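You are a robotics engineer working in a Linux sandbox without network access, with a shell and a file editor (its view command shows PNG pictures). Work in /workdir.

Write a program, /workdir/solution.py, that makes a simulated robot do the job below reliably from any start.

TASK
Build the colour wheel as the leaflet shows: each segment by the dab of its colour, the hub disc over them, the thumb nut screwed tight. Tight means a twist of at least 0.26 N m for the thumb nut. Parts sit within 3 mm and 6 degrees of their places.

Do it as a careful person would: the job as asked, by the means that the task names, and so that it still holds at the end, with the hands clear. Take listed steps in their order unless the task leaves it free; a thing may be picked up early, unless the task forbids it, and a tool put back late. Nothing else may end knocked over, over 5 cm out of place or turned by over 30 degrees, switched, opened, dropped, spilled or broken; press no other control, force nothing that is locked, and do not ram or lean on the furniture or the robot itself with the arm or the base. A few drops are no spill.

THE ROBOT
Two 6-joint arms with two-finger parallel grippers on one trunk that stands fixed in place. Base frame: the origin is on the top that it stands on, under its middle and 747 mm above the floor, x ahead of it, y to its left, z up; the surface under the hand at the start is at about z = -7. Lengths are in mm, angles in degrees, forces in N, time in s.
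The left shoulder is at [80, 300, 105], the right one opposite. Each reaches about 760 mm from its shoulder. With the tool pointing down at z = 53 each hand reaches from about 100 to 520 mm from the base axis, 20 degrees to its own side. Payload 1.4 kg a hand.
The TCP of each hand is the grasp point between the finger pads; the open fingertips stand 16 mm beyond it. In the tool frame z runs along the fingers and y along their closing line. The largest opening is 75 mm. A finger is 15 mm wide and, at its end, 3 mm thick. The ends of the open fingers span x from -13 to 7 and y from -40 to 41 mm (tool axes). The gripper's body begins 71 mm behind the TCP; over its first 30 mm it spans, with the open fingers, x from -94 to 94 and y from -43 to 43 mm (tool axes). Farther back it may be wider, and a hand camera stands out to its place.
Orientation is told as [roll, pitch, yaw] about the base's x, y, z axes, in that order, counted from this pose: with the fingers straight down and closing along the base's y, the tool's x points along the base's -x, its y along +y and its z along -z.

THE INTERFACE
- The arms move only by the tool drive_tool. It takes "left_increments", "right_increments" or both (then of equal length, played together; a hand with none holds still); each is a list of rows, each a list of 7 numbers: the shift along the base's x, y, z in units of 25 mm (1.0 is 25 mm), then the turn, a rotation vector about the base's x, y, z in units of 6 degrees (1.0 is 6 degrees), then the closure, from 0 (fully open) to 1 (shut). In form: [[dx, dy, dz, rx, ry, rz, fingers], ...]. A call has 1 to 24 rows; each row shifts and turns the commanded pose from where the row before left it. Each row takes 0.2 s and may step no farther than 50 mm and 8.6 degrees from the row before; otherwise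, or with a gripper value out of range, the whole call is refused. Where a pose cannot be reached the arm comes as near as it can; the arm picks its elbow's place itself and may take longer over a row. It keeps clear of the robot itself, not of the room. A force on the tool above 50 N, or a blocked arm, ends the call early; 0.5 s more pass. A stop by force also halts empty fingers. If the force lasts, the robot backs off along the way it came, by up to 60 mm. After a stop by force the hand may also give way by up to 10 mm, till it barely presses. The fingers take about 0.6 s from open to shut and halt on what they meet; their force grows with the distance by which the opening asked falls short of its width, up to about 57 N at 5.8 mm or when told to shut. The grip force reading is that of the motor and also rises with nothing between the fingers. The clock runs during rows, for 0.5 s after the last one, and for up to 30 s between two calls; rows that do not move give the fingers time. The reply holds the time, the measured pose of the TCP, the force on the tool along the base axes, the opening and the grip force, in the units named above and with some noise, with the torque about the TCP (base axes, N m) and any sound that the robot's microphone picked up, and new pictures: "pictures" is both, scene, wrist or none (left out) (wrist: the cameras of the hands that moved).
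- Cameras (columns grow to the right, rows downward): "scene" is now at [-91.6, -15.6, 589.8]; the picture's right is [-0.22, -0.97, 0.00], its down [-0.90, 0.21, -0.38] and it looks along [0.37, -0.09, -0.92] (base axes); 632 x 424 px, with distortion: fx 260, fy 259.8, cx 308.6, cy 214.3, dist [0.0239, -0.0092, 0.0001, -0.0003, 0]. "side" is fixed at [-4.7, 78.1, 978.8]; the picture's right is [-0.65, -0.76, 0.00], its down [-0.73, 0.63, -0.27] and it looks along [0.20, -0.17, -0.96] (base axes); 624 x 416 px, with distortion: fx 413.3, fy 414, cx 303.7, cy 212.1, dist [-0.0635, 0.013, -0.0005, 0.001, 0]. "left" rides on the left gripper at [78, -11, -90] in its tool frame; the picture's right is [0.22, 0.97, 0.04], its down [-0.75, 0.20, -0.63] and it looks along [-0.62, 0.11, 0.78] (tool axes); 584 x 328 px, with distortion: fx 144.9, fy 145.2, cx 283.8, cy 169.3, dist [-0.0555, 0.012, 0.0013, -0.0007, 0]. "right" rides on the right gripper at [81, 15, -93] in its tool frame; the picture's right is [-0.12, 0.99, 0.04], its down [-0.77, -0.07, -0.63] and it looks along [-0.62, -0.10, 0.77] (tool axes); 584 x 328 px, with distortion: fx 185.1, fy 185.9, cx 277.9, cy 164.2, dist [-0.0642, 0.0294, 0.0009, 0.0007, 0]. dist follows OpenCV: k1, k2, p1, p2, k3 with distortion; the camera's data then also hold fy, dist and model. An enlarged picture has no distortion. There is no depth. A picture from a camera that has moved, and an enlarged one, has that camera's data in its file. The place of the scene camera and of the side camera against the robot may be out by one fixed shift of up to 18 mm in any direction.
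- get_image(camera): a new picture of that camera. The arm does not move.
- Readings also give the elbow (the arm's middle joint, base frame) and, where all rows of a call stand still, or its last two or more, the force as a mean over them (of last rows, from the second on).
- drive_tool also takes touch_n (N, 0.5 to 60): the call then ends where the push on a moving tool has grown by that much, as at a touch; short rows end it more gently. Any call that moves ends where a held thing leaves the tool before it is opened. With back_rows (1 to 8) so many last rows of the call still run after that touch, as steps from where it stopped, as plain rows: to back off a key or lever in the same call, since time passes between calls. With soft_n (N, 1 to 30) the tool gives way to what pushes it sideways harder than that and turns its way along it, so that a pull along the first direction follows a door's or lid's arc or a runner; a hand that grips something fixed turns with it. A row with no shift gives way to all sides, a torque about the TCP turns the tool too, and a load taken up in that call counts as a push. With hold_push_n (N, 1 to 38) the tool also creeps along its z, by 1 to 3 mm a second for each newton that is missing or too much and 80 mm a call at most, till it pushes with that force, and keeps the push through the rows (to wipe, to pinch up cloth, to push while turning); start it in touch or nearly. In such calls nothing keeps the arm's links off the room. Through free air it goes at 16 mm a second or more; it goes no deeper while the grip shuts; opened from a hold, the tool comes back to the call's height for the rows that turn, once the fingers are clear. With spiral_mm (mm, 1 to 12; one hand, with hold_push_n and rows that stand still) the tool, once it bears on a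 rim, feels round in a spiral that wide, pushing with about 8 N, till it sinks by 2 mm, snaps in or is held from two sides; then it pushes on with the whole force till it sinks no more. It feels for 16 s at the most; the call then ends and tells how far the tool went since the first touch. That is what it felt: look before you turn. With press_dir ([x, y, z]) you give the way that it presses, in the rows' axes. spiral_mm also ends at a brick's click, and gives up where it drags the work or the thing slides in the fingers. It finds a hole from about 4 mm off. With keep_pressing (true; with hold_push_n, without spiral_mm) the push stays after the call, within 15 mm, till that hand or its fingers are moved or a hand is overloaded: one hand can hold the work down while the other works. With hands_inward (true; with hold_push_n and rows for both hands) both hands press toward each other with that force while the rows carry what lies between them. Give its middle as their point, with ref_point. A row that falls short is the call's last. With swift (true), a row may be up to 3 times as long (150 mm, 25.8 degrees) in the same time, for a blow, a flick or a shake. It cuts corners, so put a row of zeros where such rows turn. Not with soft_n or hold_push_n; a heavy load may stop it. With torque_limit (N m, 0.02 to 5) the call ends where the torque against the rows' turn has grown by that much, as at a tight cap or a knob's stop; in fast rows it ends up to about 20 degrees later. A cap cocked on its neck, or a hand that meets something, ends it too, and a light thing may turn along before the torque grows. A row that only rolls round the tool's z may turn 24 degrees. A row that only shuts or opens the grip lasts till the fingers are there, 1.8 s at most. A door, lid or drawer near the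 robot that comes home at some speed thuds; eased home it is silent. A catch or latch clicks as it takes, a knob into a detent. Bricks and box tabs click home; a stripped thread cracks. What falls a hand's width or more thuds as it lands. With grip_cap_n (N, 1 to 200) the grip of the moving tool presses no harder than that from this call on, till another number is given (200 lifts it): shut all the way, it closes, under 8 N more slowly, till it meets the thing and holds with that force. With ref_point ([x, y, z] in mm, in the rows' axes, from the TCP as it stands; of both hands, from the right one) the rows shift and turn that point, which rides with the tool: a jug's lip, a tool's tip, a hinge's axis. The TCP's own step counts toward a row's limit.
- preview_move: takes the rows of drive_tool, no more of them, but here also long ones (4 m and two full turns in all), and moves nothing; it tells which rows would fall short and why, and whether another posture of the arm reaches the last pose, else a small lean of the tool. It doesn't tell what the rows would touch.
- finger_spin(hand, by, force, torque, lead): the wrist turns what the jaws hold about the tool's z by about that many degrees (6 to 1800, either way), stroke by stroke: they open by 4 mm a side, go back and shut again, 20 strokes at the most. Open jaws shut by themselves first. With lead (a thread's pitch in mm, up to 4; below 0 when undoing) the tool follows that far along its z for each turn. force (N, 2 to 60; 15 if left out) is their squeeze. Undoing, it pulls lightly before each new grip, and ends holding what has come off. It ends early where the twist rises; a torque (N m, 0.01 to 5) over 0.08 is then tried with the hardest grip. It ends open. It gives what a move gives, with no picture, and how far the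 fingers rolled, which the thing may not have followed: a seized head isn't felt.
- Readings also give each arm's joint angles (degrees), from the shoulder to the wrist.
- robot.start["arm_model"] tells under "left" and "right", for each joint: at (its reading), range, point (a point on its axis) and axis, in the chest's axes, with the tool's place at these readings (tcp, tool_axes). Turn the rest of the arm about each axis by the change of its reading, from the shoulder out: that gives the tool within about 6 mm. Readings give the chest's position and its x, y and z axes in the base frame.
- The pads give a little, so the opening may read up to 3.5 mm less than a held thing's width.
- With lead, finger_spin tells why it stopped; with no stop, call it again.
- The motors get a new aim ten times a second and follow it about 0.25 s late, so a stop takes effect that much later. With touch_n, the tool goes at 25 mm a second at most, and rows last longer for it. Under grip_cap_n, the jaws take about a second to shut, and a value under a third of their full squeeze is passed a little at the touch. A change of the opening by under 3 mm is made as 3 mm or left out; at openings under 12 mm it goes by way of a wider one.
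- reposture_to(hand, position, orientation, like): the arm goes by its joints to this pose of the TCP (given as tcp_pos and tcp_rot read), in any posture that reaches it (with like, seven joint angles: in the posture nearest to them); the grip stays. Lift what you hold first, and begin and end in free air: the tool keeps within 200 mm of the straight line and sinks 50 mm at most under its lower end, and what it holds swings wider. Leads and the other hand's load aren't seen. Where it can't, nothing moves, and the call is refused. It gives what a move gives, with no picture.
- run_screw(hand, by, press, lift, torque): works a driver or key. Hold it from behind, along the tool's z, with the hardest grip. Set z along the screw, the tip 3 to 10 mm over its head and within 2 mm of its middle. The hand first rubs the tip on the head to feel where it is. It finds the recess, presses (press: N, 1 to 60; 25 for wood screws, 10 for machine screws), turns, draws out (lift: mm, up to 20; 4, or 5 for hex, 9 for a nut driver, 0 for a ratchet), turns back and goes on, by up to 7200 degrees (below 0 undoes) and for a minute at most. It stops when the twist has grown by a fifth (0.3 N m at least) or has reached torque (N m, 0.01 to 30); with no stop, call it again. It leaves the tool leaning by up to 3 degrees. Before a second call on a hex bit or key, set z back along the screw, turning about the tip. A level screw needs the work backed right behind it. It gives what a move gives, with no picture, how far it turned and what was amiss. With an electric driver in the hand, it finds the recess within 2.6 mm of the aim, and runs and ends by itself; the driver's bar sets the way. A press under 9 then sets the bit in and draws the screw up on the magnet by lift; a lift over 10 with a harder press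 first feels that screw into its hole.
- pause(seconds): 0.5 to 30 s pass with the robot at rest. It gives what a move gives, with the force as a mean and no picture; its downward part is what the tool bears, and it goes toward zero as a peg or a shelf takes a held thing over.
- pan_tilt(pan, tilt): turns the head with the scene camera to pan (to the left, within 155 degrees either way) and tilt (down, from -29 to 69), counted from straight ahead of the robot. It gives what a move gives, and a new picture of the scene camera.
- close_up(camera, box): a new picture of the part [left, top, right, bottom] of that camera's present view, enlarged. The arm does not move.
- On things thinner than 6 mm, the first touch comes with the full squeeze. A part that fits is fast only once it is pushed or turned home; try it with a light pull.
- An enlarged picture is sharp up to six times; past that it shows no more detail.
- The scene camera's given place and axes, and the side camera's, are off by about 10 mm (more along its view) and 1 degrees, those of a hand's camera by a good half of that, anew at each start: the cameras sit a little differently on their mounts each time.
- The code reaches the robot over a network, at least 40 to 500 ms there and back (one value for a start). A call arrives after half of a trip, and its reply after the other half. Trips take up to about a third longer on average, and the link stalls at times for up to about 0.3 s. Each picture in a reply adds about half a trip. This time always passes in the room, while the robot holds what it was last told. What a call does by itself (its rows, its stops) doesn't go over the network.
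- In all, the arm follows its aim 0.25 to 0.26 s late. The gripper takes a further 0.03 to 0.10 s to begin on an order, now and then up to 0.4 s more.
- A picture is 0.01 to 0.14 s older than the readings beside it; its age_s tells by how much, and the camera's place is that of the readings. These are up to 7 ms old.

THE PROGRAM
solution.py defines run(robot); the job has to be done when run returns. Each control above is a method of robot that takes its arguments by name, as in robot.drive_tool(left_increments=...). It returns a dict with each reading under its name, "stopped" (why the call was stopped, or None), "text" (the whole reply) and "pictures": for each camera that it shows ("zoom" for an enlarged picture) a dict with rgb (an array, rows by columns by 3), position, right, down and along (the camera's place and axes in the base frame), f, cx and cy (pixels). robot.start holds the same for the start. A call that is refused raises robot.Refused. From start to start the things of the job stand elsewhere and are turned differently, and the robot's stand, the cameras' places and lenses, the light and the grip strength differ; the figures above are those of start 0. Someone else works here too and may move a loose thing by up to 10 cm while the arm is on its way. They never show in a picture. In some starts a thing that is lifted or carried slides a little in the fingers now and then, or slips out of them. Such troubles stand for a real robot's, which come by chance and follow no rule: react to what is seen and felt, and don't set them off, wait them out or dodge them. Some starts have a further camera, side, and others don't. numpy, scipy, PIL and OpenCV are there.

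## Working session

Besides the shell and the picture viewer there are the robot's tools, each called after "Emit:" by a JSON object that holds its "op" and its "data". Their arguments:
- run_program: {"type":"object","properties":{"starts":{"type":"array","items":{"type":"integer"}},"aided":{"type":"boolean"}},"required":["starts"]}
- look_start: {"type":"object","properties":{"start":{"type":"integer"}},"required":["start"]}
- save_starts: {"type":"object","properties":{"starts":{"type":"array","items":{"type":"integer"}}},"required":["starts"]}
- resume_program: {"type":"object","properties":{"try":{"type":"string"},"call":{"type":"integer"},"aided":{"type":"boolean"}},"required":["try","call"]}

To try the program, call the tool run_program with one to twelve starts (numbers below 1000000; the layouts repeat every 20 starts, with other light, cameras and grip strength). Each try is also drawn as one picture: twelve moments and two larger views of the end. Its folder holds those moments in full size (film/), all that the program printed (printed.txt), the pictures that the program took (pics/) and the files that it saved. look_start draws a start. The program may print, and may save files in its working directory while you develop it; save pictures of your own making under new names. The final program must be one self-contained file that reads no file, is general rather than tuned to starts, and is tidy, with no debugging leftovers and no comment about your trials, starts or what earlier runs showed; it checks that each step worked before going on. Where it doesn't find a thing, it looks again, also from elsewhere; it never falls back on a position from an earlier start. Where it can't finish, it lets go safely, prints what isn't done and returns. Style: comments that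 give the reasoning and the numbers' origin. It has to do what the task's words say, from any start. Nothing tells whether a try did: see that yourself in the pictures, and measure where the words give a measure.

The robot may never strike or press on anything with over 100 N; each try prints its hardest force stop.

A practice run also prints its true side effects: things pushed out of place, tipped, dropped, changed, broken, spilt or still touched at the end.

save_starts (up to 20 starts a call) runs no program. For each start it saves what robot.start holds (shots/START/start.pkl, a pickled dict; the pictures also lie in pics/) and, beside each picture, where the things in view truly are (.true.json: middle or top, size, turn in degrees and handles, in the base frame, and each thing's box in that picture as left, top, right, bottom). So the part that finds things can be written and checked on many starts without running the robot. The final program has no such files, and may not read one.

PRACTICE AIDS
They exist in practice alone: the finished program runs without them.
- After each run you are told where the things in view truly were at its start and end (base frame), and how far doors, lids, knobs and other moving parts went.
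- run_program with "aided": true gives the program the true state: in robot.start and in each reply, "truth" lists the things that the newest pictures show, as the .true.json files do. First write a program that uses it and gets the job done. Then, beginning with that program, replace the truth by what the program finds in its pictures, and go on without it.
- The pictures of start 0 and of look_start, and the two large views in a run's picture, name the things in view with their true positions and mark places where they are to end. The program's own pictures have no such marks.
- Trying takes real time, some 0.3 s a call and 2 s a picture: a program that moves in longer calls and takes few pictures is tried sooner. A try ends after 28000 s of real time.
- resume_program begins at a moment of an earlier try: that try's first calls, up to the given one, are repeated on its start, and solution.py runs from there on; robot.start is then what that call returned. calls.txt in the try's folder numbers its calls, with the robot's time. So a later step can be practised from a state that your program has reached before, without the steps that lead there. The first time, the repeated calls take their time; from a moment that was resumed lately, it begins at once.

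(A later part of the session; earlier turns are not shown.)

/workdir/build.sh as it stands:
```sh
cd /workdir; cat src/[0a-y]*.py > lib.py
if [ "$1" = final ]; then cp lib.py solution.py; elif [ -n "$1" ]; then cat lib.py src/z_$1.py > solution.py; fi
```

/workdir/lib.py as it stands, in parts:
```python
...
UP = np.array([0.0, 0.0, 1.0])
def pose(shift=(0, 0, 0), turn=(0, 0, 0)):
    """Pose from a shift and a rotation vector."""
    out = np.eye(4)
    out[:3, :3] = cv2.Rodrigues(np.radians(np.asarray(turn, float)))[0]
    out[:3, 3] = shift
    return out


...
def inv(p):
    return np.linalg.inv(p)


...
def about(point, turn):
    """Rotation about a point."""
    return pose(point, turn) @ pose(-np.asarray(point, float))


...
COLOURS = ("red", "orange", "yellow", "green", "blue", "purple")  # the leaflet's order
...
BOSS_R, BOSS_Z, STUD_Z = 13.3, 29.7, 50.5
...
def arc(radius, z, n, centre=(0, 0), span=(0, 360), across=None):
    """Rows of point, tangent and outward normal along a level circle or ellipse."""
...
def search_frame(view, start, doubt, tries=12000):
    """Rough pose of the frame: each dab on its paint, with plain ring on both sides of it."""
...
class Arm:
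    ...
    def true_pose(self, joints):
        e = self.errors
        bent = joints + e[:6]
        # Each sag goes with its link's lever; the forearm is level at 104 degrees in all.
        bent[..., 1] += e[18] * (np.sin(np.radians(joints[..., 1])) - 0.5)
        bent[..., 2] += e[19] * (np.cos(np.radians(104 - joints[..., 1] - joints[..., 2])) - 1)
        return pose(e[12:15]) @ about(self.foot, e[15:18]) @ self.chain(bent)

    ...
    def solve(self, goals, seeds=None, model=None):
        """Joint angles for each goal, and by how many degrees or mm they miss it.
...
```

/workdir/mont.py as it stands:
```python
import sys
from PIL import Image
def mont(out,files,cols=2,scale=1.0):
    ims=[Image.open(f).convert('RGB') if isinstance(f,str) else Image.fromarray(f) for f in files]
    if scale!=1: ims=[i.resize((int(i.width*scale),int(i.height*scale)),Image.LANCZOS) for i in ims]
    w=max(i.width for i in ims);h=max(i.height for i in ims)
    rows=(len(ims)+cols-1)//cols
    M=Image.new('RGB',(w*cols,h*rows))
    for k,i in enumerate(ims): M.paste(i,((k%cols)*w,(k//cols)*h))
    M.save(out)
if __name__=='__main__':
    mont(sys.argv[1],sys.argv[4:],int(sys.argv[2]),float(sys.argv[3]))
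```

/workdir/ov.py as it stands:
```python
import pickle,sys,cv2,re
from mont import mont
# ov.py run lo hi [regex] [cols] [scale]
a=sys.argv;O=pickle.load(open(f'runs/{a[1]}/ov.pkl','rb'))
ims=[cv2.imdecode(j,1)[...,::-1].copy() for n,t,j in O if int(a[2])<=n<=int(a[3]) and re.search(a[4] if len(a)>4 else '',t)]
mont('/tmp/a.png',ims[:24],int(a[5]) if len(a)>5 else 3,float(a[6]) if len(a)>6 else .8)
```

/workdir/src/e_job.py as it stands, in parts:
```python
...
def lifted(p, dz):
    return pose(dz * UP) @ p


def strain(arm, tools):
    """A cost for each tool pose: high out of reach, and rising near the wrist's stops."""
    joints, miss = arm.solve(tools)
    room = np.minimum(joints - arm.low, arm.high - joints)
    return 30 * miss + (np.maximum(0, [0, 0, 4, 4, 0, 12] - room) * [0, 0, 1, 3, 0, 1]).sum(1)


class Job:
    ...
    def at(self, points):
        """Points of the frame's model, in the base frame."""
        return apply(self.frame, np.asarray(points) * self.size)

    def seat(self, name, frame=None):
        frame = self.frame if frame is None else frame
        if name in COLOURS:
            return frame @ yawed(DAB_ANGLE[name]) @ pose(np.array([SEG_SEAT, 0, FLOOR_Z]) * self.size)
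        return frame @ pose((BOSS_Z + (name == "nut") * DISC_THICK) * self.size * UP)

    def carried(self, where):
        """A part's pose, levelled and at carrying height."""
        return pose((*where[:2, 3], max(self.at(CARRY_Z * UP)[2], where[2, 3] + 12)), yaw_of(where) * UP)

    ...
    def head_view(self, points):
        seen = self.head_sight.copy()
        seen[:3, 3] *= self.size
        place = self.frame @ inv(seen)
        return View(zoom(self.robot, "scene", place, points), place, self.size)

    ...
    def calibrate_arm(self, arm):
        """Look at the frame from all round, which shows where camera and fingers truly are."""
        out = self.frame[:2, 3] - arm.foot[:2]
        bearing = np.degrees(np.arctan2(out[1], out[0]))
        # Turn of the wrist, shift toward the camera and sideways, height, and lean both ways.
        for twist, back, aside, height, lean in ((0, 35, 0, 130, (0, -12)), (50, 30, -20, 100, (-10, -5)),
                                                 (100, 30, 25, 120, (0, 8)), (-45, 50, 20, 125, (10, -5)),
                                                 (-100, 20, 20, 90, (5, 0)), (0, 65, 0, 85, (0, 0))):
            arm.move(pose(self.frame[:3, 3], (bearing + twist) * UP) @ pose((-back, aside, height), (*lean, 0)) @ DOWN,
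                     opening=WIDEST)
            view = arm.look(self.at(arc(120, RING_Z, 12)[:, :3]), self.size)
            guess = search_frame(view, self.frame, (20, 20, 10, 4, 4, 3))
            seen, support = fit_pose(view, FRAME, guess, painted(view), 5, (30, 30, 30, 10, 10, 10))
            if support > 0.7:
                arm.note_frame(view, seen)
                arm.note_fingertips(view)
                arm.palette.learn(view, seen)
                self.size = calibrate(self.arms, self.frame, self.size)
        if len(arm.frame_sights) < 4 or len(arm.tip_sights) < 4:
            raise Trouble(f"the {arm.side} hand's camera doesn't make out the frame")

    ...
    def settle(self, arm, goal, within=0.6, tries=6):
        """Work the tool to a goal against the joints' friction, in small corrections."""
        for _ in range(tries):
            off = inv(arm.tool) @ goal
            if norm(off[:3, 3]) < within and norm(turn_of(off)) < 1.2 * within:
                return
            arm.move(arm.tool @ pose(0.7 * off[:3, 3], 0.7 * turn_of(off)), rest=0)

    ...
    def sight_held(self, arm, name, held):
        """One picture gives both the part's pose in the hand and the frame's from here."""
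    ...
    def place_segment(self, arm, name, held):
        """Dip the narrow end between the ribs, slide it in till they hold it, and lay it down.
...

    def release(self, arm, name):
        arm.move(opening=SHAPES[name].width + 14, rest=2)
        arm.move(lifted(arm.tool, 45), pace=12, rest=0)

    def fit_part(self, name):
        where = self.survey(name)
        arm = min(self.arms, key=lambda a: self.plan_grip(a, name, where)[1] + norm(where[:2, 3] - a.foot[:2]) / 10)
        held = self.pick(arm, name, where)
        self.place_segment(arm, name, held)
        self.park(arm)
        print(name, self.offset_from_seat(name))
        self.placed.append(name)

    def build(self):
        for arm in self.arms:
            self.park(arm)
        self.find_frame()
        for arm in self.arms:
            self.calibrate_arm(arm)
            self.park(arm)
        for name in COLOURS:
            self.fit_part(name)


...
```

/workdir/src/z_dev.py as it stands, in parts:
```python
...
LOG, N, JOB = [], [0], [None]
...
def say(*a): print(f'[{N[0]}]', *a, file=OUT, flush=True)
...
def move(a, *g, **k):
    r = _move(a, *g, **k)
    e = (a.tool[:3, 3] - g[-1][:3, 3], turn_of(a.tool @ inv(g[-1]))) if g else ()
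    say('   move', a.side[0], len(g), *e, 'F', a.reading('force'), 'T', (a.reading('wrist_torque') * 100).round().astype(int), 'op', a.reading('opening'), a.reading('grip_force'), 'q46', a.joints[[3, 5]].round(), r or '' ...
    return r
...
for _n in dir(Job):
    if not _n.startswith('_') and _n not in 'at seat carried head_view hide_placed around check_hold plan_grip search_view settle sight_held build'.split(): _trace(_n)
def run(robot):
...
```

```bash
cd /workdir && sed -n '1,125p' runs/007_start0/trace.txt | cut -c1-170
```

```text
[0] park left
[1]    move l 2 [2.4 1.1 1.4] [ 0.4 -1.1  0.2] F [ 1.  -0.3 -0.3] T [ 5 -4  6] op 75.2 0.0 q46 [ 84. -14.] 
[1] park right
[2]    move r 2 [ 1.6 -0.5  0.2] [-0.6 -1.2 -0.5] F [-0.3  1.6 -1.7] T [ -6  -7 -10] op 75.2 0.0 q46 [ 84. -14.] 
[2] find_frame
[5]   frame 1.00 [256.2 -36.4  23.5][ 0.  -0.   4.1]
[5] calibrate_arm left
[6]    move l 1 [ 0.  -0.3 -1.4] [-0.4 -0.   0.4] F [-1.7  3.2 -2. ] T [ 3 -1  4] op 75.2 0.1 q46 [73.  0.] 
[7]   frame 1.00 [-22.3 -52.9   3.7][-5.4 -1.7  0.3]
[8]    move l 1 [-0.8  0.5  1.5] [ 0.1  0.3 -0.6] F [-0.5 -1.   0.8] T [ 0 -2 -2] op 75.2 0.1 q46 [63. 55.] 
[9]   frame 1.00 [-1.5 -3.7  0.8][-0.5  0.   0.1]
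[10]    move l 1 [-0.3 -2.8 -2.5] [ 0.  -0.  -0.2] F [0.6 0.4 0.3] T [ 0 -6 -4] op 75.2 0.0 q46 [ 72. 102.] 
[11]   frame 1.00 [-0.1 -0.1  0.7][-0.1  0.2  0.2]
[12]    move l 1 [-0.6  1.5 -0.3] [0.4 0.4 0.6] F [ 0.9 -1.4 -0.5] T [-3  0  2] op 75.2 0.1 q46 [ 67. -39.] 
[13]   frame 1.00 [ 1.1 -0.1  0.6][ 0.1 -0.1 -0.1]
[14]    move l 1 [1.8 1.8 3. ] [-0.6 -0.4  0.2] F [-0.7  1.3 -0.3] T [1 0 3] op 75.2 0.1 q46 [ 66. -90.] 
[15]   frame 1.00 [-0.9 -0.7 -0.2][-0.   0.4 -0.2]
[16]    move l 1 [-2.3 -0.2 -2.9] [ 0.1  0.4 -0.8] F [-0.8  0.3  0.1] T [-1  0 -1] op 75.2 0.1 q46 [68.  6.] 
[17]   frame 1.00 [-0.1  1.   0.5][-0.   0.1  0.1]
[17] park left
[18]    move l 2 [1.7 0.9 0.6] [ 0.2 -0.4 -0.2] F [ 0.5 -0.6 -0.5] T [ 5 -3  3] op 75.2 0.1 q46 [ 81. -11.] 
[18] calibrate_arm right
[19]    move r 1 [-2.4 -2.7 -1.4] [-0.4  0.7 -0.1] F [-2.2 -2.8 -2. ] T [ 2 -2 -2] op 75.2 0.1 q46 [71.  0.] 
[20]   frame 1.00 [-16.6 -21.   -8.4][-0.5  0.2 -2.6]
[21]    move r 1 [1.2 2.1 0.7] [0.2 0.7 0.2] F [-0.2 -0.1  0.4] T [-1  4 -1] op 75.2 0.1 q46 [ 63. -47.] 
[22]   frame 0.90 [ 0.7 -0.   0.6][-0.1 -0.2 -0. ]
[23]    move r 1 [ 0.8  1.6 -1.2] [ 0.9 -0.1  0.1] F [-0.1  0.   1.2] T [-1  3 -2] op 75.2 0.1 q46 [ 75. -90.] 
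[24]   frame 1.00 [ 0.2 -0.3  0.9][-0.1 -0.   0.1]
[25]    move r 1 [-0.6 -2.1  0.9] [-0.4  0.1  0.8] F [0.7 2.  0.7] T [-3  1  0] op 75.2 0.0 q46 [69. 49.] 
[26]   frame 0.99 [ 0.9 -1.1 -0.1][ 0.   0.1 -0.4]
[27]    move r 1 [-1.5  0.5  1.4] [ 0.3 -0.1 -0.2] F [-2.3 -1.2 -0.9] T [ 7 -1  0] op 75.2 0.1 q46 [66. 99.] 
[28]   frame 1.00 [ 0.2 -0.6 -0.4][-0.2  0.  -0.2]
[29]    move r 1 [ 3.4  0.3 -1.1] [ 0.5 -0.4 -0.5] F [ 0.1  0.5 -0.3] T [ 0 -1  1] op 75.2 0.0 q46 [69.  3.] 
[30]   frame 0.90 [-1.1 -0.3  0. ][-0.   0.1  0.2]
[30] park right
[31]    move r 2 [-2.6 -1.9  1.3] [-0.8 -0.6 -0.2] F [0.  0.2 1.1] T [2 4 0] op 75.2 0.0 q46 [ 85. -19.] 
[31] fit_part red
[31] survey red
[32]   part Segment 1.00 [-17.2 309.7  -0.3][  0.    0.4 -50.6] from start [13.4 -8.1 -0.6] [  0.    0.4 -46.6]
[33]   part Segment 0.00 [122.2 -13.9  -1.7][  2.4   0.3 152.3] from start [-23.    9.3  -0.2] [  2.4   0.4 156.4]
[33]   part Segment 0.00 [91.4 47.   8.7][ 13.2  28.3 -83.2] from start [ 10.1  -2.2 -35.2] [ 12.1  28.5 -79.2]
[33] pick red left
[34]    move l 2 [-1.5 -2.   2.3] [-0.4 -0.1  0.6] F [-0.5  0.1 -0.9] T [-5  4  0] op 34.0 0.0 q46 [67.  1.] 
[35]   part Segment 1.00 [-21.1 312.1   1.3][  0.9   0.2 -50.7] from start [ 11.5 -11.7   0.8] [  0.9   0.2 -46.7]
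[36]    move l 2 [ 0.8 -0.   0.2] [0.  0.1 0.2] F [0.  0.9 0.2] T [-1  1  0] op 34.0 0.0 q46 [54.  1.] 
[37]   part Segment 1.00 [-22.  311.9   2.7][  1.4   0.4 -50.6] from start [-0.8 -0.2  1.1] [0.4 0.4 0.1]
[38]    move l 1 [-0.1 -0.5 -0. ] [-0.2  0.2 -0.4] F [ 0.  -0.3 -0.2] T [-3  5 -5] op 34.0 0.1 q46 [54.  1.] 
[39]    move l 1 [-0.6  0.7 -0.3] [ 0.2  0.1 -0.3] F [0.  0.3 0.4] T [-2  2 -3] op 34.0 0.1 q46 [53.  1.] 
[40]    move l 0 F [-2.4  0.4  0.1] T [-5 -2  2] op 12.8 19.2 q46 [53.  2.] 
[41]    move l 2 [ 1.6 -0.1 -2. ] [ 0.  -0.4  0.1] F [ 1.5 -0.2  0.3] T [-5  0 -1] op 12.8 19.0 q46 [67.  0.] 
[41] place_segment red left
[42]    move l 1 [1.6 1.4 0.2] [-0.   0.1  0.1] F [-3.6  3.4 -2.5] T [-6 -6  3] op 12.4 19.0 q46 [77. 74.] 
[43]   part Segment 1.00 [ 7.3  1.5 63.1][0.2 0.3 0. ] from start [-0.1  0.1  1.5] [ 0.3  0.1 -0.2]
[43]   frame 1.00 [-1.2  2.5 -1.4][0.4 0.2 0.1]
[44]    move l 1 [-0.9  0.4 -1. ] [ 0.1  0.3 -0.2] F [ 0.6  1.  -0.5] T [ 1  3 -3] op 12.4 19.0 q46 [66. 77.] 
[45]   part Segment 1.00 [ 3.3  2.5 28.4][ 0.4 -5.2 -0.2] from start [-0.1 -0.1  0.1] [-0.1  0.4  0. ]
[45]   frame 1.00 [-1.9  1.5 -0.5][ 0.3 -0.1 -0.1]
[46]    move l 1 [ 1.6  0.6 -0.3] [0.  0.1 0.1] F [ 1.2 -0.9  0.1] T [6 1 1] op 12.4 19.2 q46 [65. 77.] 
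[47]    move l 1 [-0.8 -1.7  1.6] [-0.1 -0.3 -0.1] F [-1.7  2.8 -2. ] T [ 0 -1 -5] op 12.4 19.3 q46 [65. 77.] 
[48]    move l 1 [ 0.8  0.1 -0.1] [ 0.1 -0.2  0. ] F [-2.4  3.4 -1.8] T [-7 -4  0] op 12.4 18.8 q46 [65. 77.] 
[49]    move l 4 [0.6 0.5 3.5] [-0.3 -0.2  0.2] F [-0.4  1.  -0.4] T [-2 -3  6] op 12.4 19.5 q46 [65. 76.] 
[50]   part Segment 0.95 [ 1.2  3.8 16.6][-0.7  1.2  0.3] from start [ 2.6  2.4 -2.3] [-0.9  1.3  0.1]
[50]   frame 1.00 [-1.   2.1 -1. ][0.3 0.1 0.2]
[50] release red left
[51]    move l 0 F [-0.6 -0.2 -0.1] T [4 1 1] op 27.6 0.1 q46 [66. 76.] 
[52]    move l 1 [ 0.6  0.  -4.1] [-0.1  0.1  0.1] F [ 0.1  1.  -0.4] T [-5 -4  1] op 27.6 0.1 q46 [75. 76.] 
[52] park left
[53]    move l 2 [0.7 0.3 2.4] [ 0.   0.1 -0.2] F [-1.   0.4  0.5] T [-3 -3  0] op 27.6 0.1 q46 [ 82. -11.] 
[53] offset_from_seat red
[54]   part Segment 0.92 [-0.8 -0.2 17.2][ 0.2 -0.7 -0.1] from start [-1.6 -0.4  0.5] [ 0.2 -0.7 -0.1]
[54] offset_from_seat -> 1.7184309797726065
[54] fit_part orange
[54] survey orange
[55]   part Segment 0.00 [54.1 10.6 -2.3][ -1.5  -1.6 -36.9] from start [ 26.  -16.2  -0.6] [ -1.4  -1.6 -32.9]
[55]   part Segment 0.00 [18.5 11.7 52.6][ -5.4  30.8 -31. ] from start [  6.3 -15.2   8.1] [ -6.4  30.5 -27. ]
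[56]   part Segment 1.00 [  -1.3 -203.    -0.8][  0.3  -0.3 164.5] from start [ 10.  -17.4  -0.6] [  0.3  -0.2 168.6]
[56] pick orange right
[57]    move r 2 [0.  0.9 1.9] [0.5 0.  0.3] F [0.4 0.1 0.1] T [ 0  0 -4] op 33.6 0.1 q46 [74.  9.] 
[58]   part Segment 0.99 [  -2.1 -203.1   -0.2][  0.3   1.  164.4] from start [15.9 10.3 -0.1] [  0.3   1.  168.5]
[59]    move r 2 [-0.1  0.7 -0.6] [ 0.1  0.1 -0.1] F [ 0.5 -0.3  0.1] T [ 2  1 -3] op 33.6 0.2 q46 [61. 10.] 
[60]   part Segment 1.00 [  -1.  -202.8    0.5][ -0.5   0.7 164.4] from start [1.  0.4 0.2] [-0.3  0.5 -0. ]
[61]    move r 1 [-0.  -0.6 -0. ] [-0.2  0.1  0.1] F [0.2 0.4 0.7] T [-2  2  2] op 33.6 0.3 q46 [60. 10.] 
[62]    move r 1 [ 0.2  0.2 -0.1] [-0.1  0.   0. ] F [0.9 0.7 0.1] T [-1  1  0] op 33.6 0.0 q46 [59. 10.] 
[63]    move r 0 F [ 0.6 -0.2  1.5] T [3 6 2] op 12.4 20.1 q46 [59. 10.] 
[64]    move r 2 [-0.4 -0.6 -1.5] [-0.2 -0.  -0.2] F [-2.   0.5 -2. ] T [ 8  1 -1] op 12.4 19.9 q46 [74. 10.] 
[64] place_segment orange right
[65]    move r 1 [-0.6  0.3  1. ] [-0.2  0.1 -0. ] F [1.9 0.7 1.3] T [0 2 2] op 12.4 19.7 q46 [ 72. -94.] 
[66]   part Segment 1.00 [ 2.4 -5.3 63.6][ -0.4   1.  -59.5] from start [0.4 0.1 0.4] [-0.4  0.5  0.6]
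[66]   frame 1.00 [-0.2  0.8  0. ][-0. -0.  0.]
[67]    move r 1 [-0.4 -0.7  1. ] [ 0.1 -0.1  0.2] F [-1.9 -2.3 -0.9] T [ 4 -3  0] op 12.4 19.5 q46 [ 66. -89.] 
[68]   part Segment 1.00 [ 3.  -5.9 31.3][ -2.3  -7.1 -60.5] from start [ 0.4 -0.5  0.8] [ 1.4 -1.  -1.2]
[68]   frame 1.00 [-0.5 -0.2  0.3][-0.3  0.   0.1]
[69]    move r 1 [ 1.4  0.8 -0.5] [-0.1 -0.4 -0.4] F [0.9 0.3 0.2] T [-1  3 -1] op 12.4 19.6 q46 [ 66. -90.] 
[70]    move r 1 [-0.1 -0.4  0.1] [ 0.1  0.3 -0. ] F [-1.8 -1.3 -2.2] T [ 2 -8 -3] op 12.4 19.4 q46 [ 67. -91.] 
[71]    move r 4 [ 1.2 -0.5  2.5] [-0.1 -0.4 -0.1] F [-1.7 -2.1  0.6] T [ 3 -5  2] op 12.4 22.8 q46 [ 62. -94.] 
[72]   part Segment 0.96 [ 1.   3.5 17. ][  3.   -2.6 -61.1] from start [-1.9  2.7 -1. ] [ 3.5 -0.1 -1.3]
[72]   frame 1.00 [0.8 0.6 0.3][-0.1 -0.1 -0. ]
[72] release orange right
[73]    move r 0 F [ 0.  -1.   1.1] T [-1  1  0] op 27.6 0.1 q46 [ 62. -94.] 
[74]    move r 1 [-0.9  0.  -5. ] [-0.4  0.3  0.2] F [ 0.7 -0.3 -0.4] T [ 3 -5  0] op 27.6 0.0 q46 [ 72. -94.] 
[74] park right
[75]    move r 2 [ 0.4 -0.6  2.6] [-1.1 -1.  -0.1] F [-0.7  0.6 -1.1] T [-4 -4  2] op 27.6 0.0 q46 [ 85. -18.] 
[75] offset_from_seat orange
[76]   part Segment 0.96 [-1.2 -0.9 18.1][  1.2  -0.7 -59.3] from start [-1.2 -0.2  0.8] [ 1.3 -0.   0.7]
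[76] offset_from_seat -> 2.038675059942369
[76] fit_part yellow
[76] survey yellow
[77]   part Segment 0.93 [ 68.9 242.2  -1. ][ -0.1   0.2 -86.3] from start [15.2 10.7 -1.1] [ -0.1   0.2 -82.2]
[78]   part Segment 0.00 [ 158.9 -236.1   -4.4][  -1.9   -0.6 -169.3] from start [-11.7 -10.7  -3.3] [  -1.9   -0.7 -165.3]
[78]   part Segment 0.49 [  66.1 -277.5   27.6][31.  17.1 54.6] from start [ -6.7 -14.7   5.6] [30.5 18.2 58.5]
[78] pick yellow left
[79]    move l 2 [-1.6 -0.3  3.6] [-0.5 -0.1  0.1] F [0.5 0.5 0.9] T [ 3  1 -1] op 33.6 0.0 q46 [66. 66.] 
[80]   part Segment 0.97 [ 64.3 245.   -0.1][  0.4   0.5 -86.3] from start [15.1 14.9 -0.6] [  0.3   0.5 -82.3]
[81]    move l 2 [-0.4 -0.6 -0.4] [ 0.  -0.  -0.1] F [0.1 0.3 0.7] T [-1  4 -4] op 33.6 0.0 q46 [54. 67.] 
[82]   part Segment 1.00 [ 62.8 244.6   1.8][  0.2   1.1 -86.2] from start [-1.2 -0.6  1.6] [-0.5  0.3  0.1]
[83]    move l 1 [-0.6  0.5 -1.5] [ 0.1  0.2 -0.1] F [-0.2 -0.2 -0.8] T [0 2 3] op 33.6 0.0 q46 [53. 67.] 
[84]    move l 0 F [-2.4  1.2  0.3] T [-3 -3  5] op 12.4 19.4 q46 [53. 67.] 
[85]    move l 2 [ 0.5 -1.2 -2.5] [0.1 0.1 0. ] F [ 1.4  0.5 -1.7] T [-7 -5 -5] op 12.4 19.6 q46 [66. 67.] 
[85] place_segment yellow left
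[86]    move l 1 [ 2.1 -1.2  2.8] [-0.4  0.1  0.3] F [-0.6  0.1  0.1] T [-2  0 -5] op 12.4 19.8 q46 [81. 71.] 
[87]   part Segment 1.00 [-3.  -6.8 64.4][   0.3   -0.9 -120.3] from start [-0.5  0.8  0.1] [ 0.7  0.3 -0.3]
[87]   frame 1.00 [-0.8 -0.3 -0.3][ 0.   0.1 -0.2]
[88]    move l 1 [-0.   1.6 -3.9] [ 0.7 -0.4 -0.1] F [ 1.  -2.6  0.4] T [ 4  5 -3] op 12.4 19.8 q46 [67. 69.] 
[89]   part Segment 0.93 [-4.5 -4.  25.9][  -6.1   -3.6 -120. ] from start [-0.1  0.2 -0.1] [ 0.2 -0.6  0. ]
[89]   frame 1.00 [-0.1  0.5  0.3][-0.1  0.   0.1]
```

```bash
cd /workdir && python3 ov.py 007_start0 32 92 '' 4 .75
```

```text
(no output)
```

View /tmp/a.png

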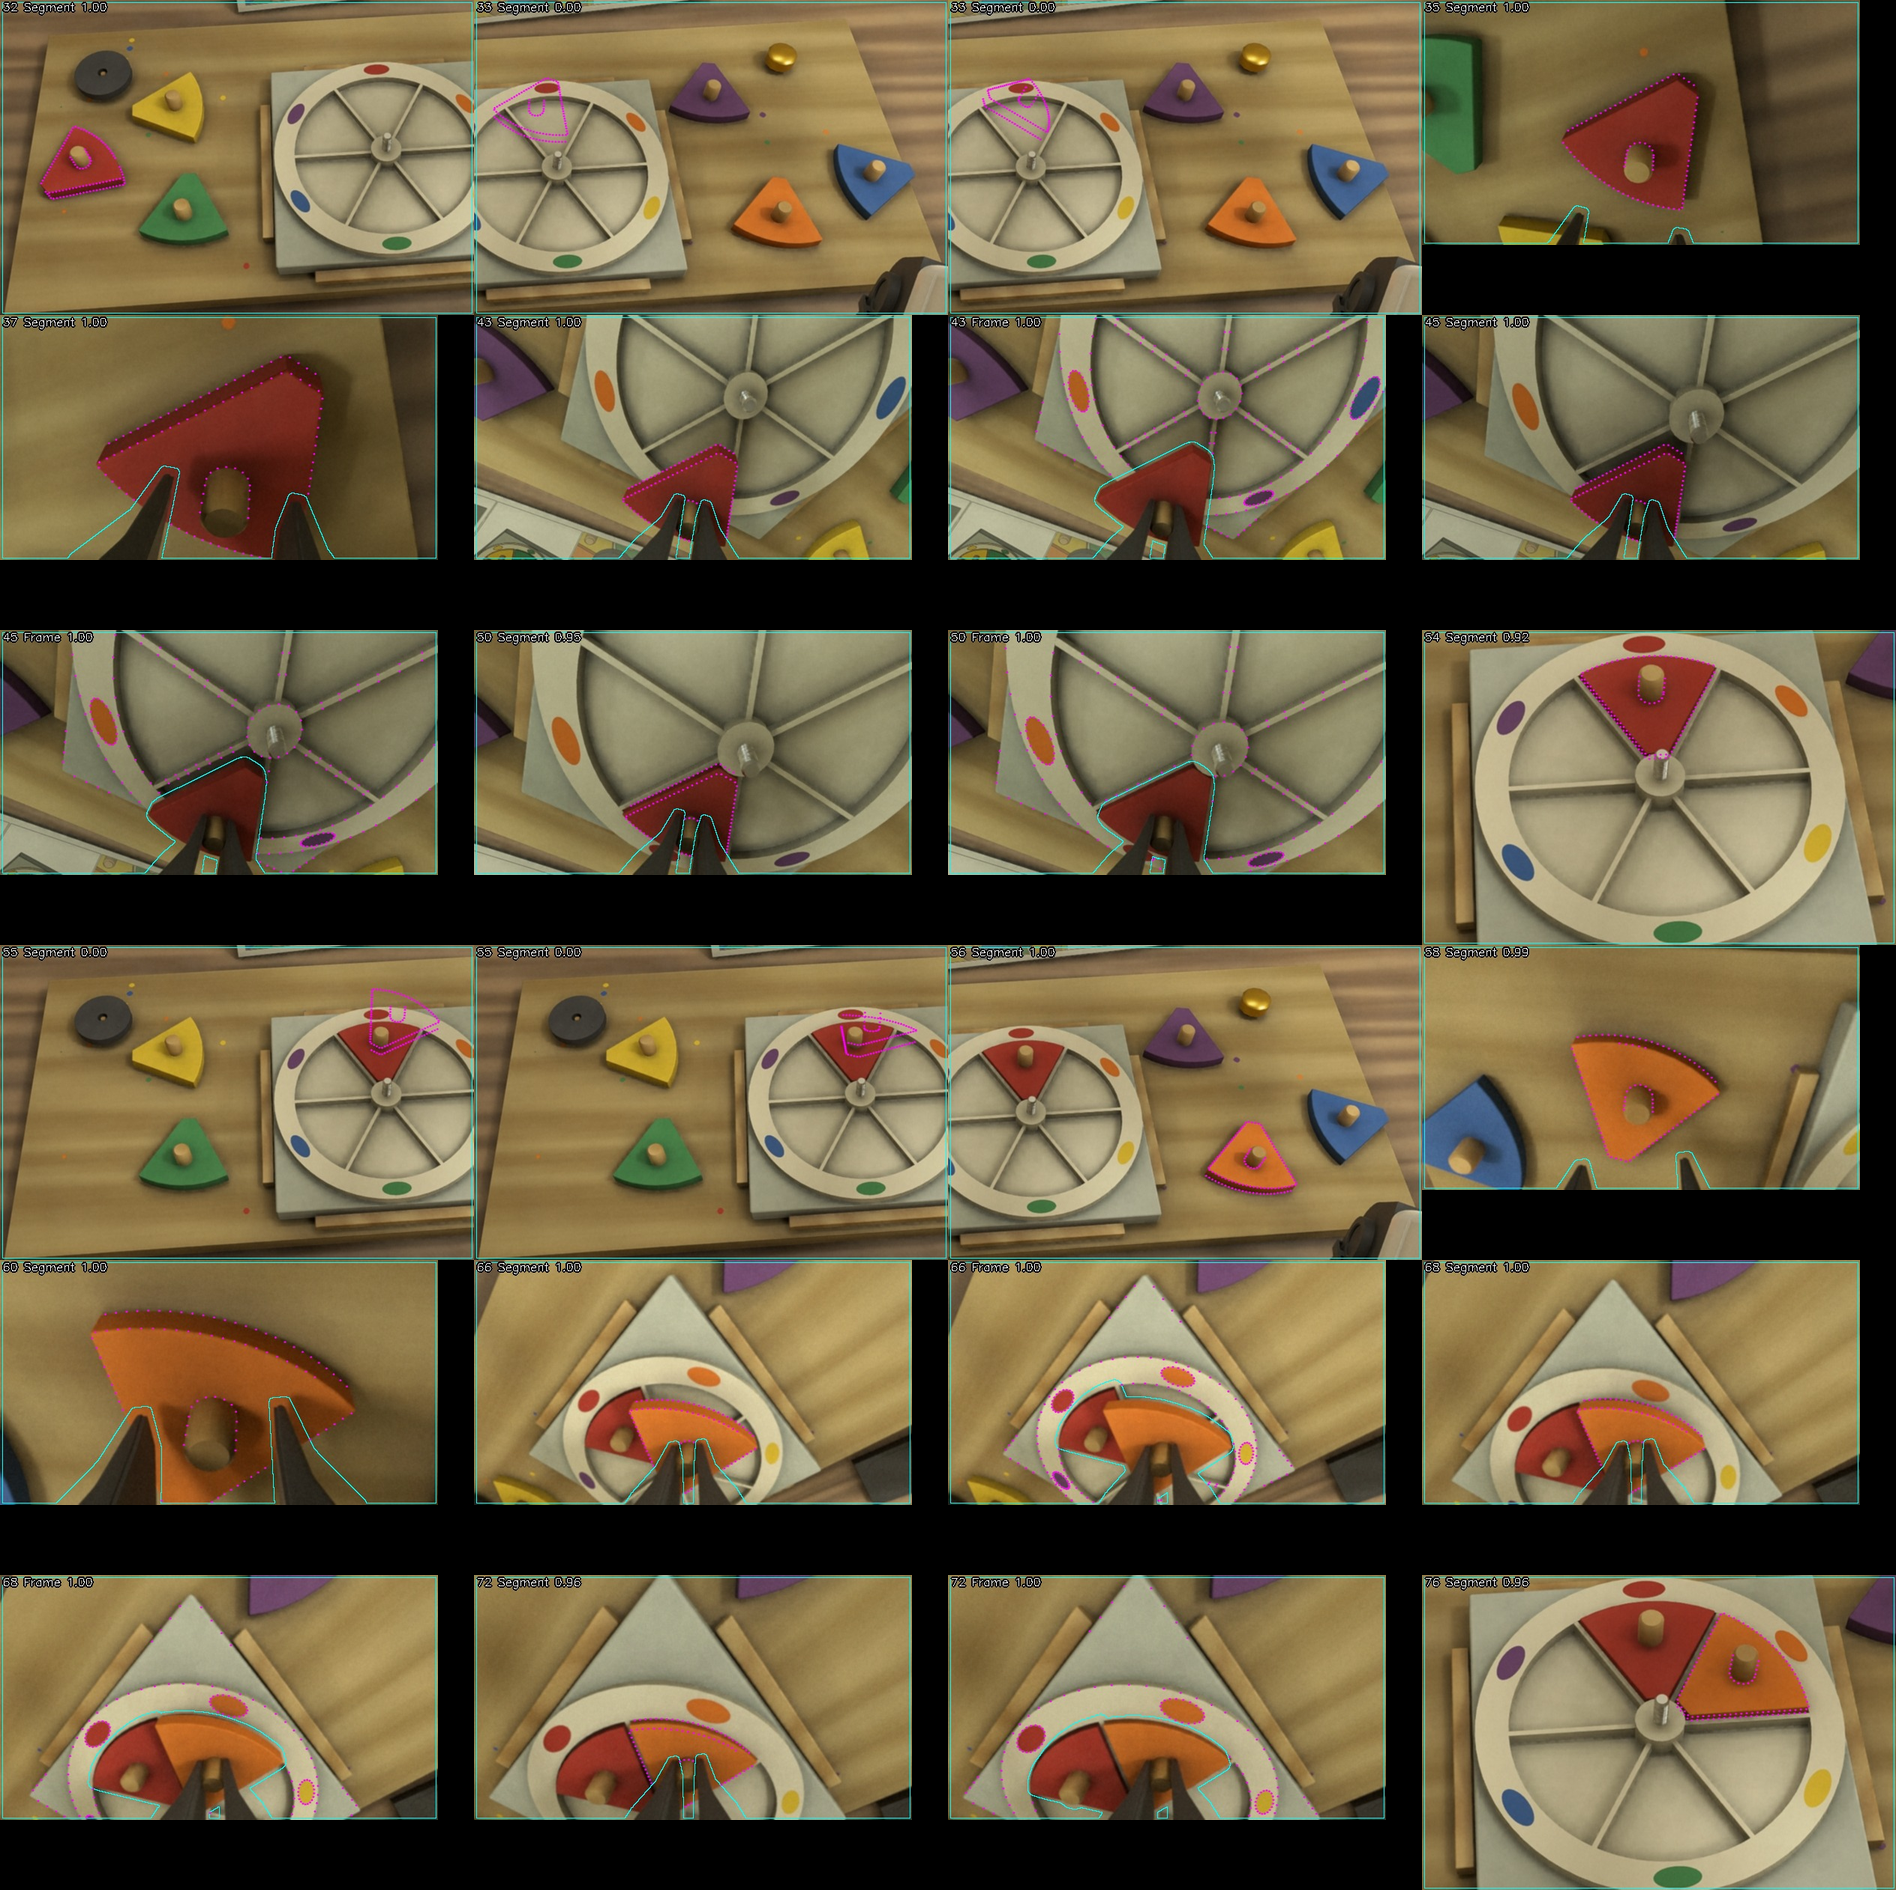

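```bash
cd /workdir && python3 - <<'EOF'
p='src/e_job.py';s=open(p).read()
s=s.replace('''    def release(self''','''    def over_stud(self, frame, dz, yaw, aside=(0, 0)):
        """Pose of a part whose underside is dz above the stud's tip."""
        return frame @ pose((*aside, STUD_Z * self.size + dz), yaw * UP)

    def line_up(self, arm, name, held, yaw):
        """Bring the disc's or the nut's hole just over the stud."""
        frame = self.frame
        for dz, pace in ((12, 22), (5, 6)):
            arm.move(self.over_stud(frame, dz, yaw) @ inv(held), pace=pace)
            held, frame = self.sight_held(arm, name, held)
        self.settle(arm, self.over_stud(frame, 2.5, yaw) @ inv(held), 0.6, 8)
        return held, frame

    def place_disc(self, arm, held):
        yaws = np.arange(0, 360, 6)
        tools = np.array([self.over_stud(self.frame, 12, yaw) @ inv(held) for yaw in yaws])
        yaw = yaws[np.argmin(strain(arm, tools) + np.abs(arm.solve(tools)[0][:, 5] - arm.joints[5]) / 100)]
        held, frame = self.line_up(arm, "disc", held, yaw)
        arm.move(self.over_stud(frame, -7, yaw) @ inv(held), pace=2)
        arm.move(self.over_stud(frame, -18, yaw) @ inv(held), pace=2, onward=True)
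        self.release(arm, "disc")

    def screw_nut(self, arm, held):
        yaws = np.arange(0, 360, 6)
        tools = np.array([self.over_stud(self.frame, 12, yaw) @ inv(held) for yaw in yaws])
        yaw = yaws[np.argmin(np.abs(arm.solve(tools)[0][:, 5]))] + 60
        held, frame = self.line_up(arm, "nut", held, yaw)
        self.peek()
        for dz in (-2, -5, -8):
            arm.move(self.over_stud(frame, dz, yaw) @ inv(held), pace=2, onward=True)
            self.peek()
        for i in range(45):
            dz = (inv(frame) @ arm.tool @ held)[2, 3] - STUD_Z * self.size
            say('stroke', i, 'dz', dz)
            start = arm.true_pose(arm.aim)
            axis = frame[:3, 3]
            if arm.move(*[lifted(about(axis, -a * UP) @ start, -a / 360 * 1.25) for a in range(24, 121, 24)], onward=True, torque_limit=0.35):
                self.peek()
                break
            arm.move(opening=38, rest=1, onward=True)
            self.peek()
            z = -3 - (i + 1) / 3 * 1.25
            arm.move(*[self.over_stud(frame, z, yaw - a) @ inv(held) for a in range(96, -1, -24)])
            self.settle(arm, self.over_stud(frame, z, yaw) @ inv(held), 1.2, 2)
            arm.move(opening=0, rest=1)
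        self.release(arm, "nut")

    def peek(self):
        r = self.head_view(self.at(arc(45, STUD_Z + 10, 12)[:, :3]))
        say('TRUTH', [(t['name'], t['centre'], t['yaw'], t['tilt'], t['foot_top_z']) for t in LOG[-1][2].get('truth', []) if t['name'] in ('thumb nut', 'colour wheel frame')])

    def release(self''')
s=s.replace('''        self.place_segment(arm, name, held)
''','''        if name in COLOURS:
            self.place_segment(arm, name, held)
        elif name == "disc":
            self.place_disc(arm, held)
        else:
            self.screw_nut(arm, held)
''')
s=s.replace('''        for name in COLOURS:
            self.fit_part''','''        for name in ("disc", "nut"):
            self.fit_part''')
s=s.replace('''search_frame(view, self.frame, (20, 20, 10, 4, 4, 3))''','''search_frame(view, self.frame, (8, 8, 5, 2, 2, 2) if arm.frame_sights else (32, 32, 12, 4, 4, 4), 30000)''')
open(p,'w').write(s)
EOF
sed -i "s/sight_held build/sight_held build over_stud peek/" src/z_dev.py; sh build.sh dev
```

```text
(no output)
```

Emit:
{"op": "run_program", "data": {"starts": [0], "aided": true}}

```text
start 0: the program ran to its end; ended at 355 s after 192 calls; force stops 0; side effects: none; picture: runs/008_start0/film.png
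truly, at the start (base frame, mm): red segment middle [231.0, 219.0, 28.0], turned -137.0 degrees; orange segment middle [205.0, -246.0, 28.0], turned 78.0 degrees; yellow segment middle [295.0, 146.0, 28.0], turned -172.0 degrees; green segment middle [192.0, 118.0, 28.0], turned 90.0 degrees; blue segment middle [240.0, -341.0, 28.0], turned 9.0 degrees; purple segment middle [335.0, -204.0, 28.0], turned 84.0 degrees; hub disc middle [332.0, 210.0, 24.0], turned -104.0 degrees; thumb nut middle [373.0, -279.0, 23.0], turned 117.0 degrees; colour wheel leaflet middle [549.0, -89.0, 116.0], turned -82.0 degrees; colour wheel work board middle [267.0, -52.0, 10.0], turned -86.0 degrees; colour wheel frame middle [238.0, -54.0, 38.0], turned -86.0 degrees; round wax brush middle [37.0, -496.0, 72.0], turned 108.0 degrees
truly, at the end (base frame, mm): red segment middle [231.0, 219.0, 28.0], turned -137.0 degrees; orange segment middle [205.0, -246.0, 28.0], turned 78.0 degrees; yellow segment middle [295.0, 146.0, 28.0], turned -172.0 degrees; green segment middle [192.0, 118.0, 28.0], turned 90.0 degrees; blue segment middle [240.0, -341.0, 28.0], turned 9.0 degrees; purple segment middle [335.0, -204.0, 28.0], turned 84.0 degrees; hub disc middle [238.0, -53.0, 47.0], turned -150.0 degrees; thumb nut middle [238.0, -54.0, 61.0], turned -22.0 degrees; round wax brush middle [37.0, -496.0, 72.0], turned 108.0 degrees; colour wheel frame middle [238.0, -54.0, 38.0], turned -87.0 degrees; colour wheel work board middle [267.0, -52.0, 10.0], turned -86.0 degrees; colour wheel leaflet middle [549.0, -89.0, 116.0], turned -82.0 degrees
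disc 1.4288129724068
nut 1.4178558121840195
```

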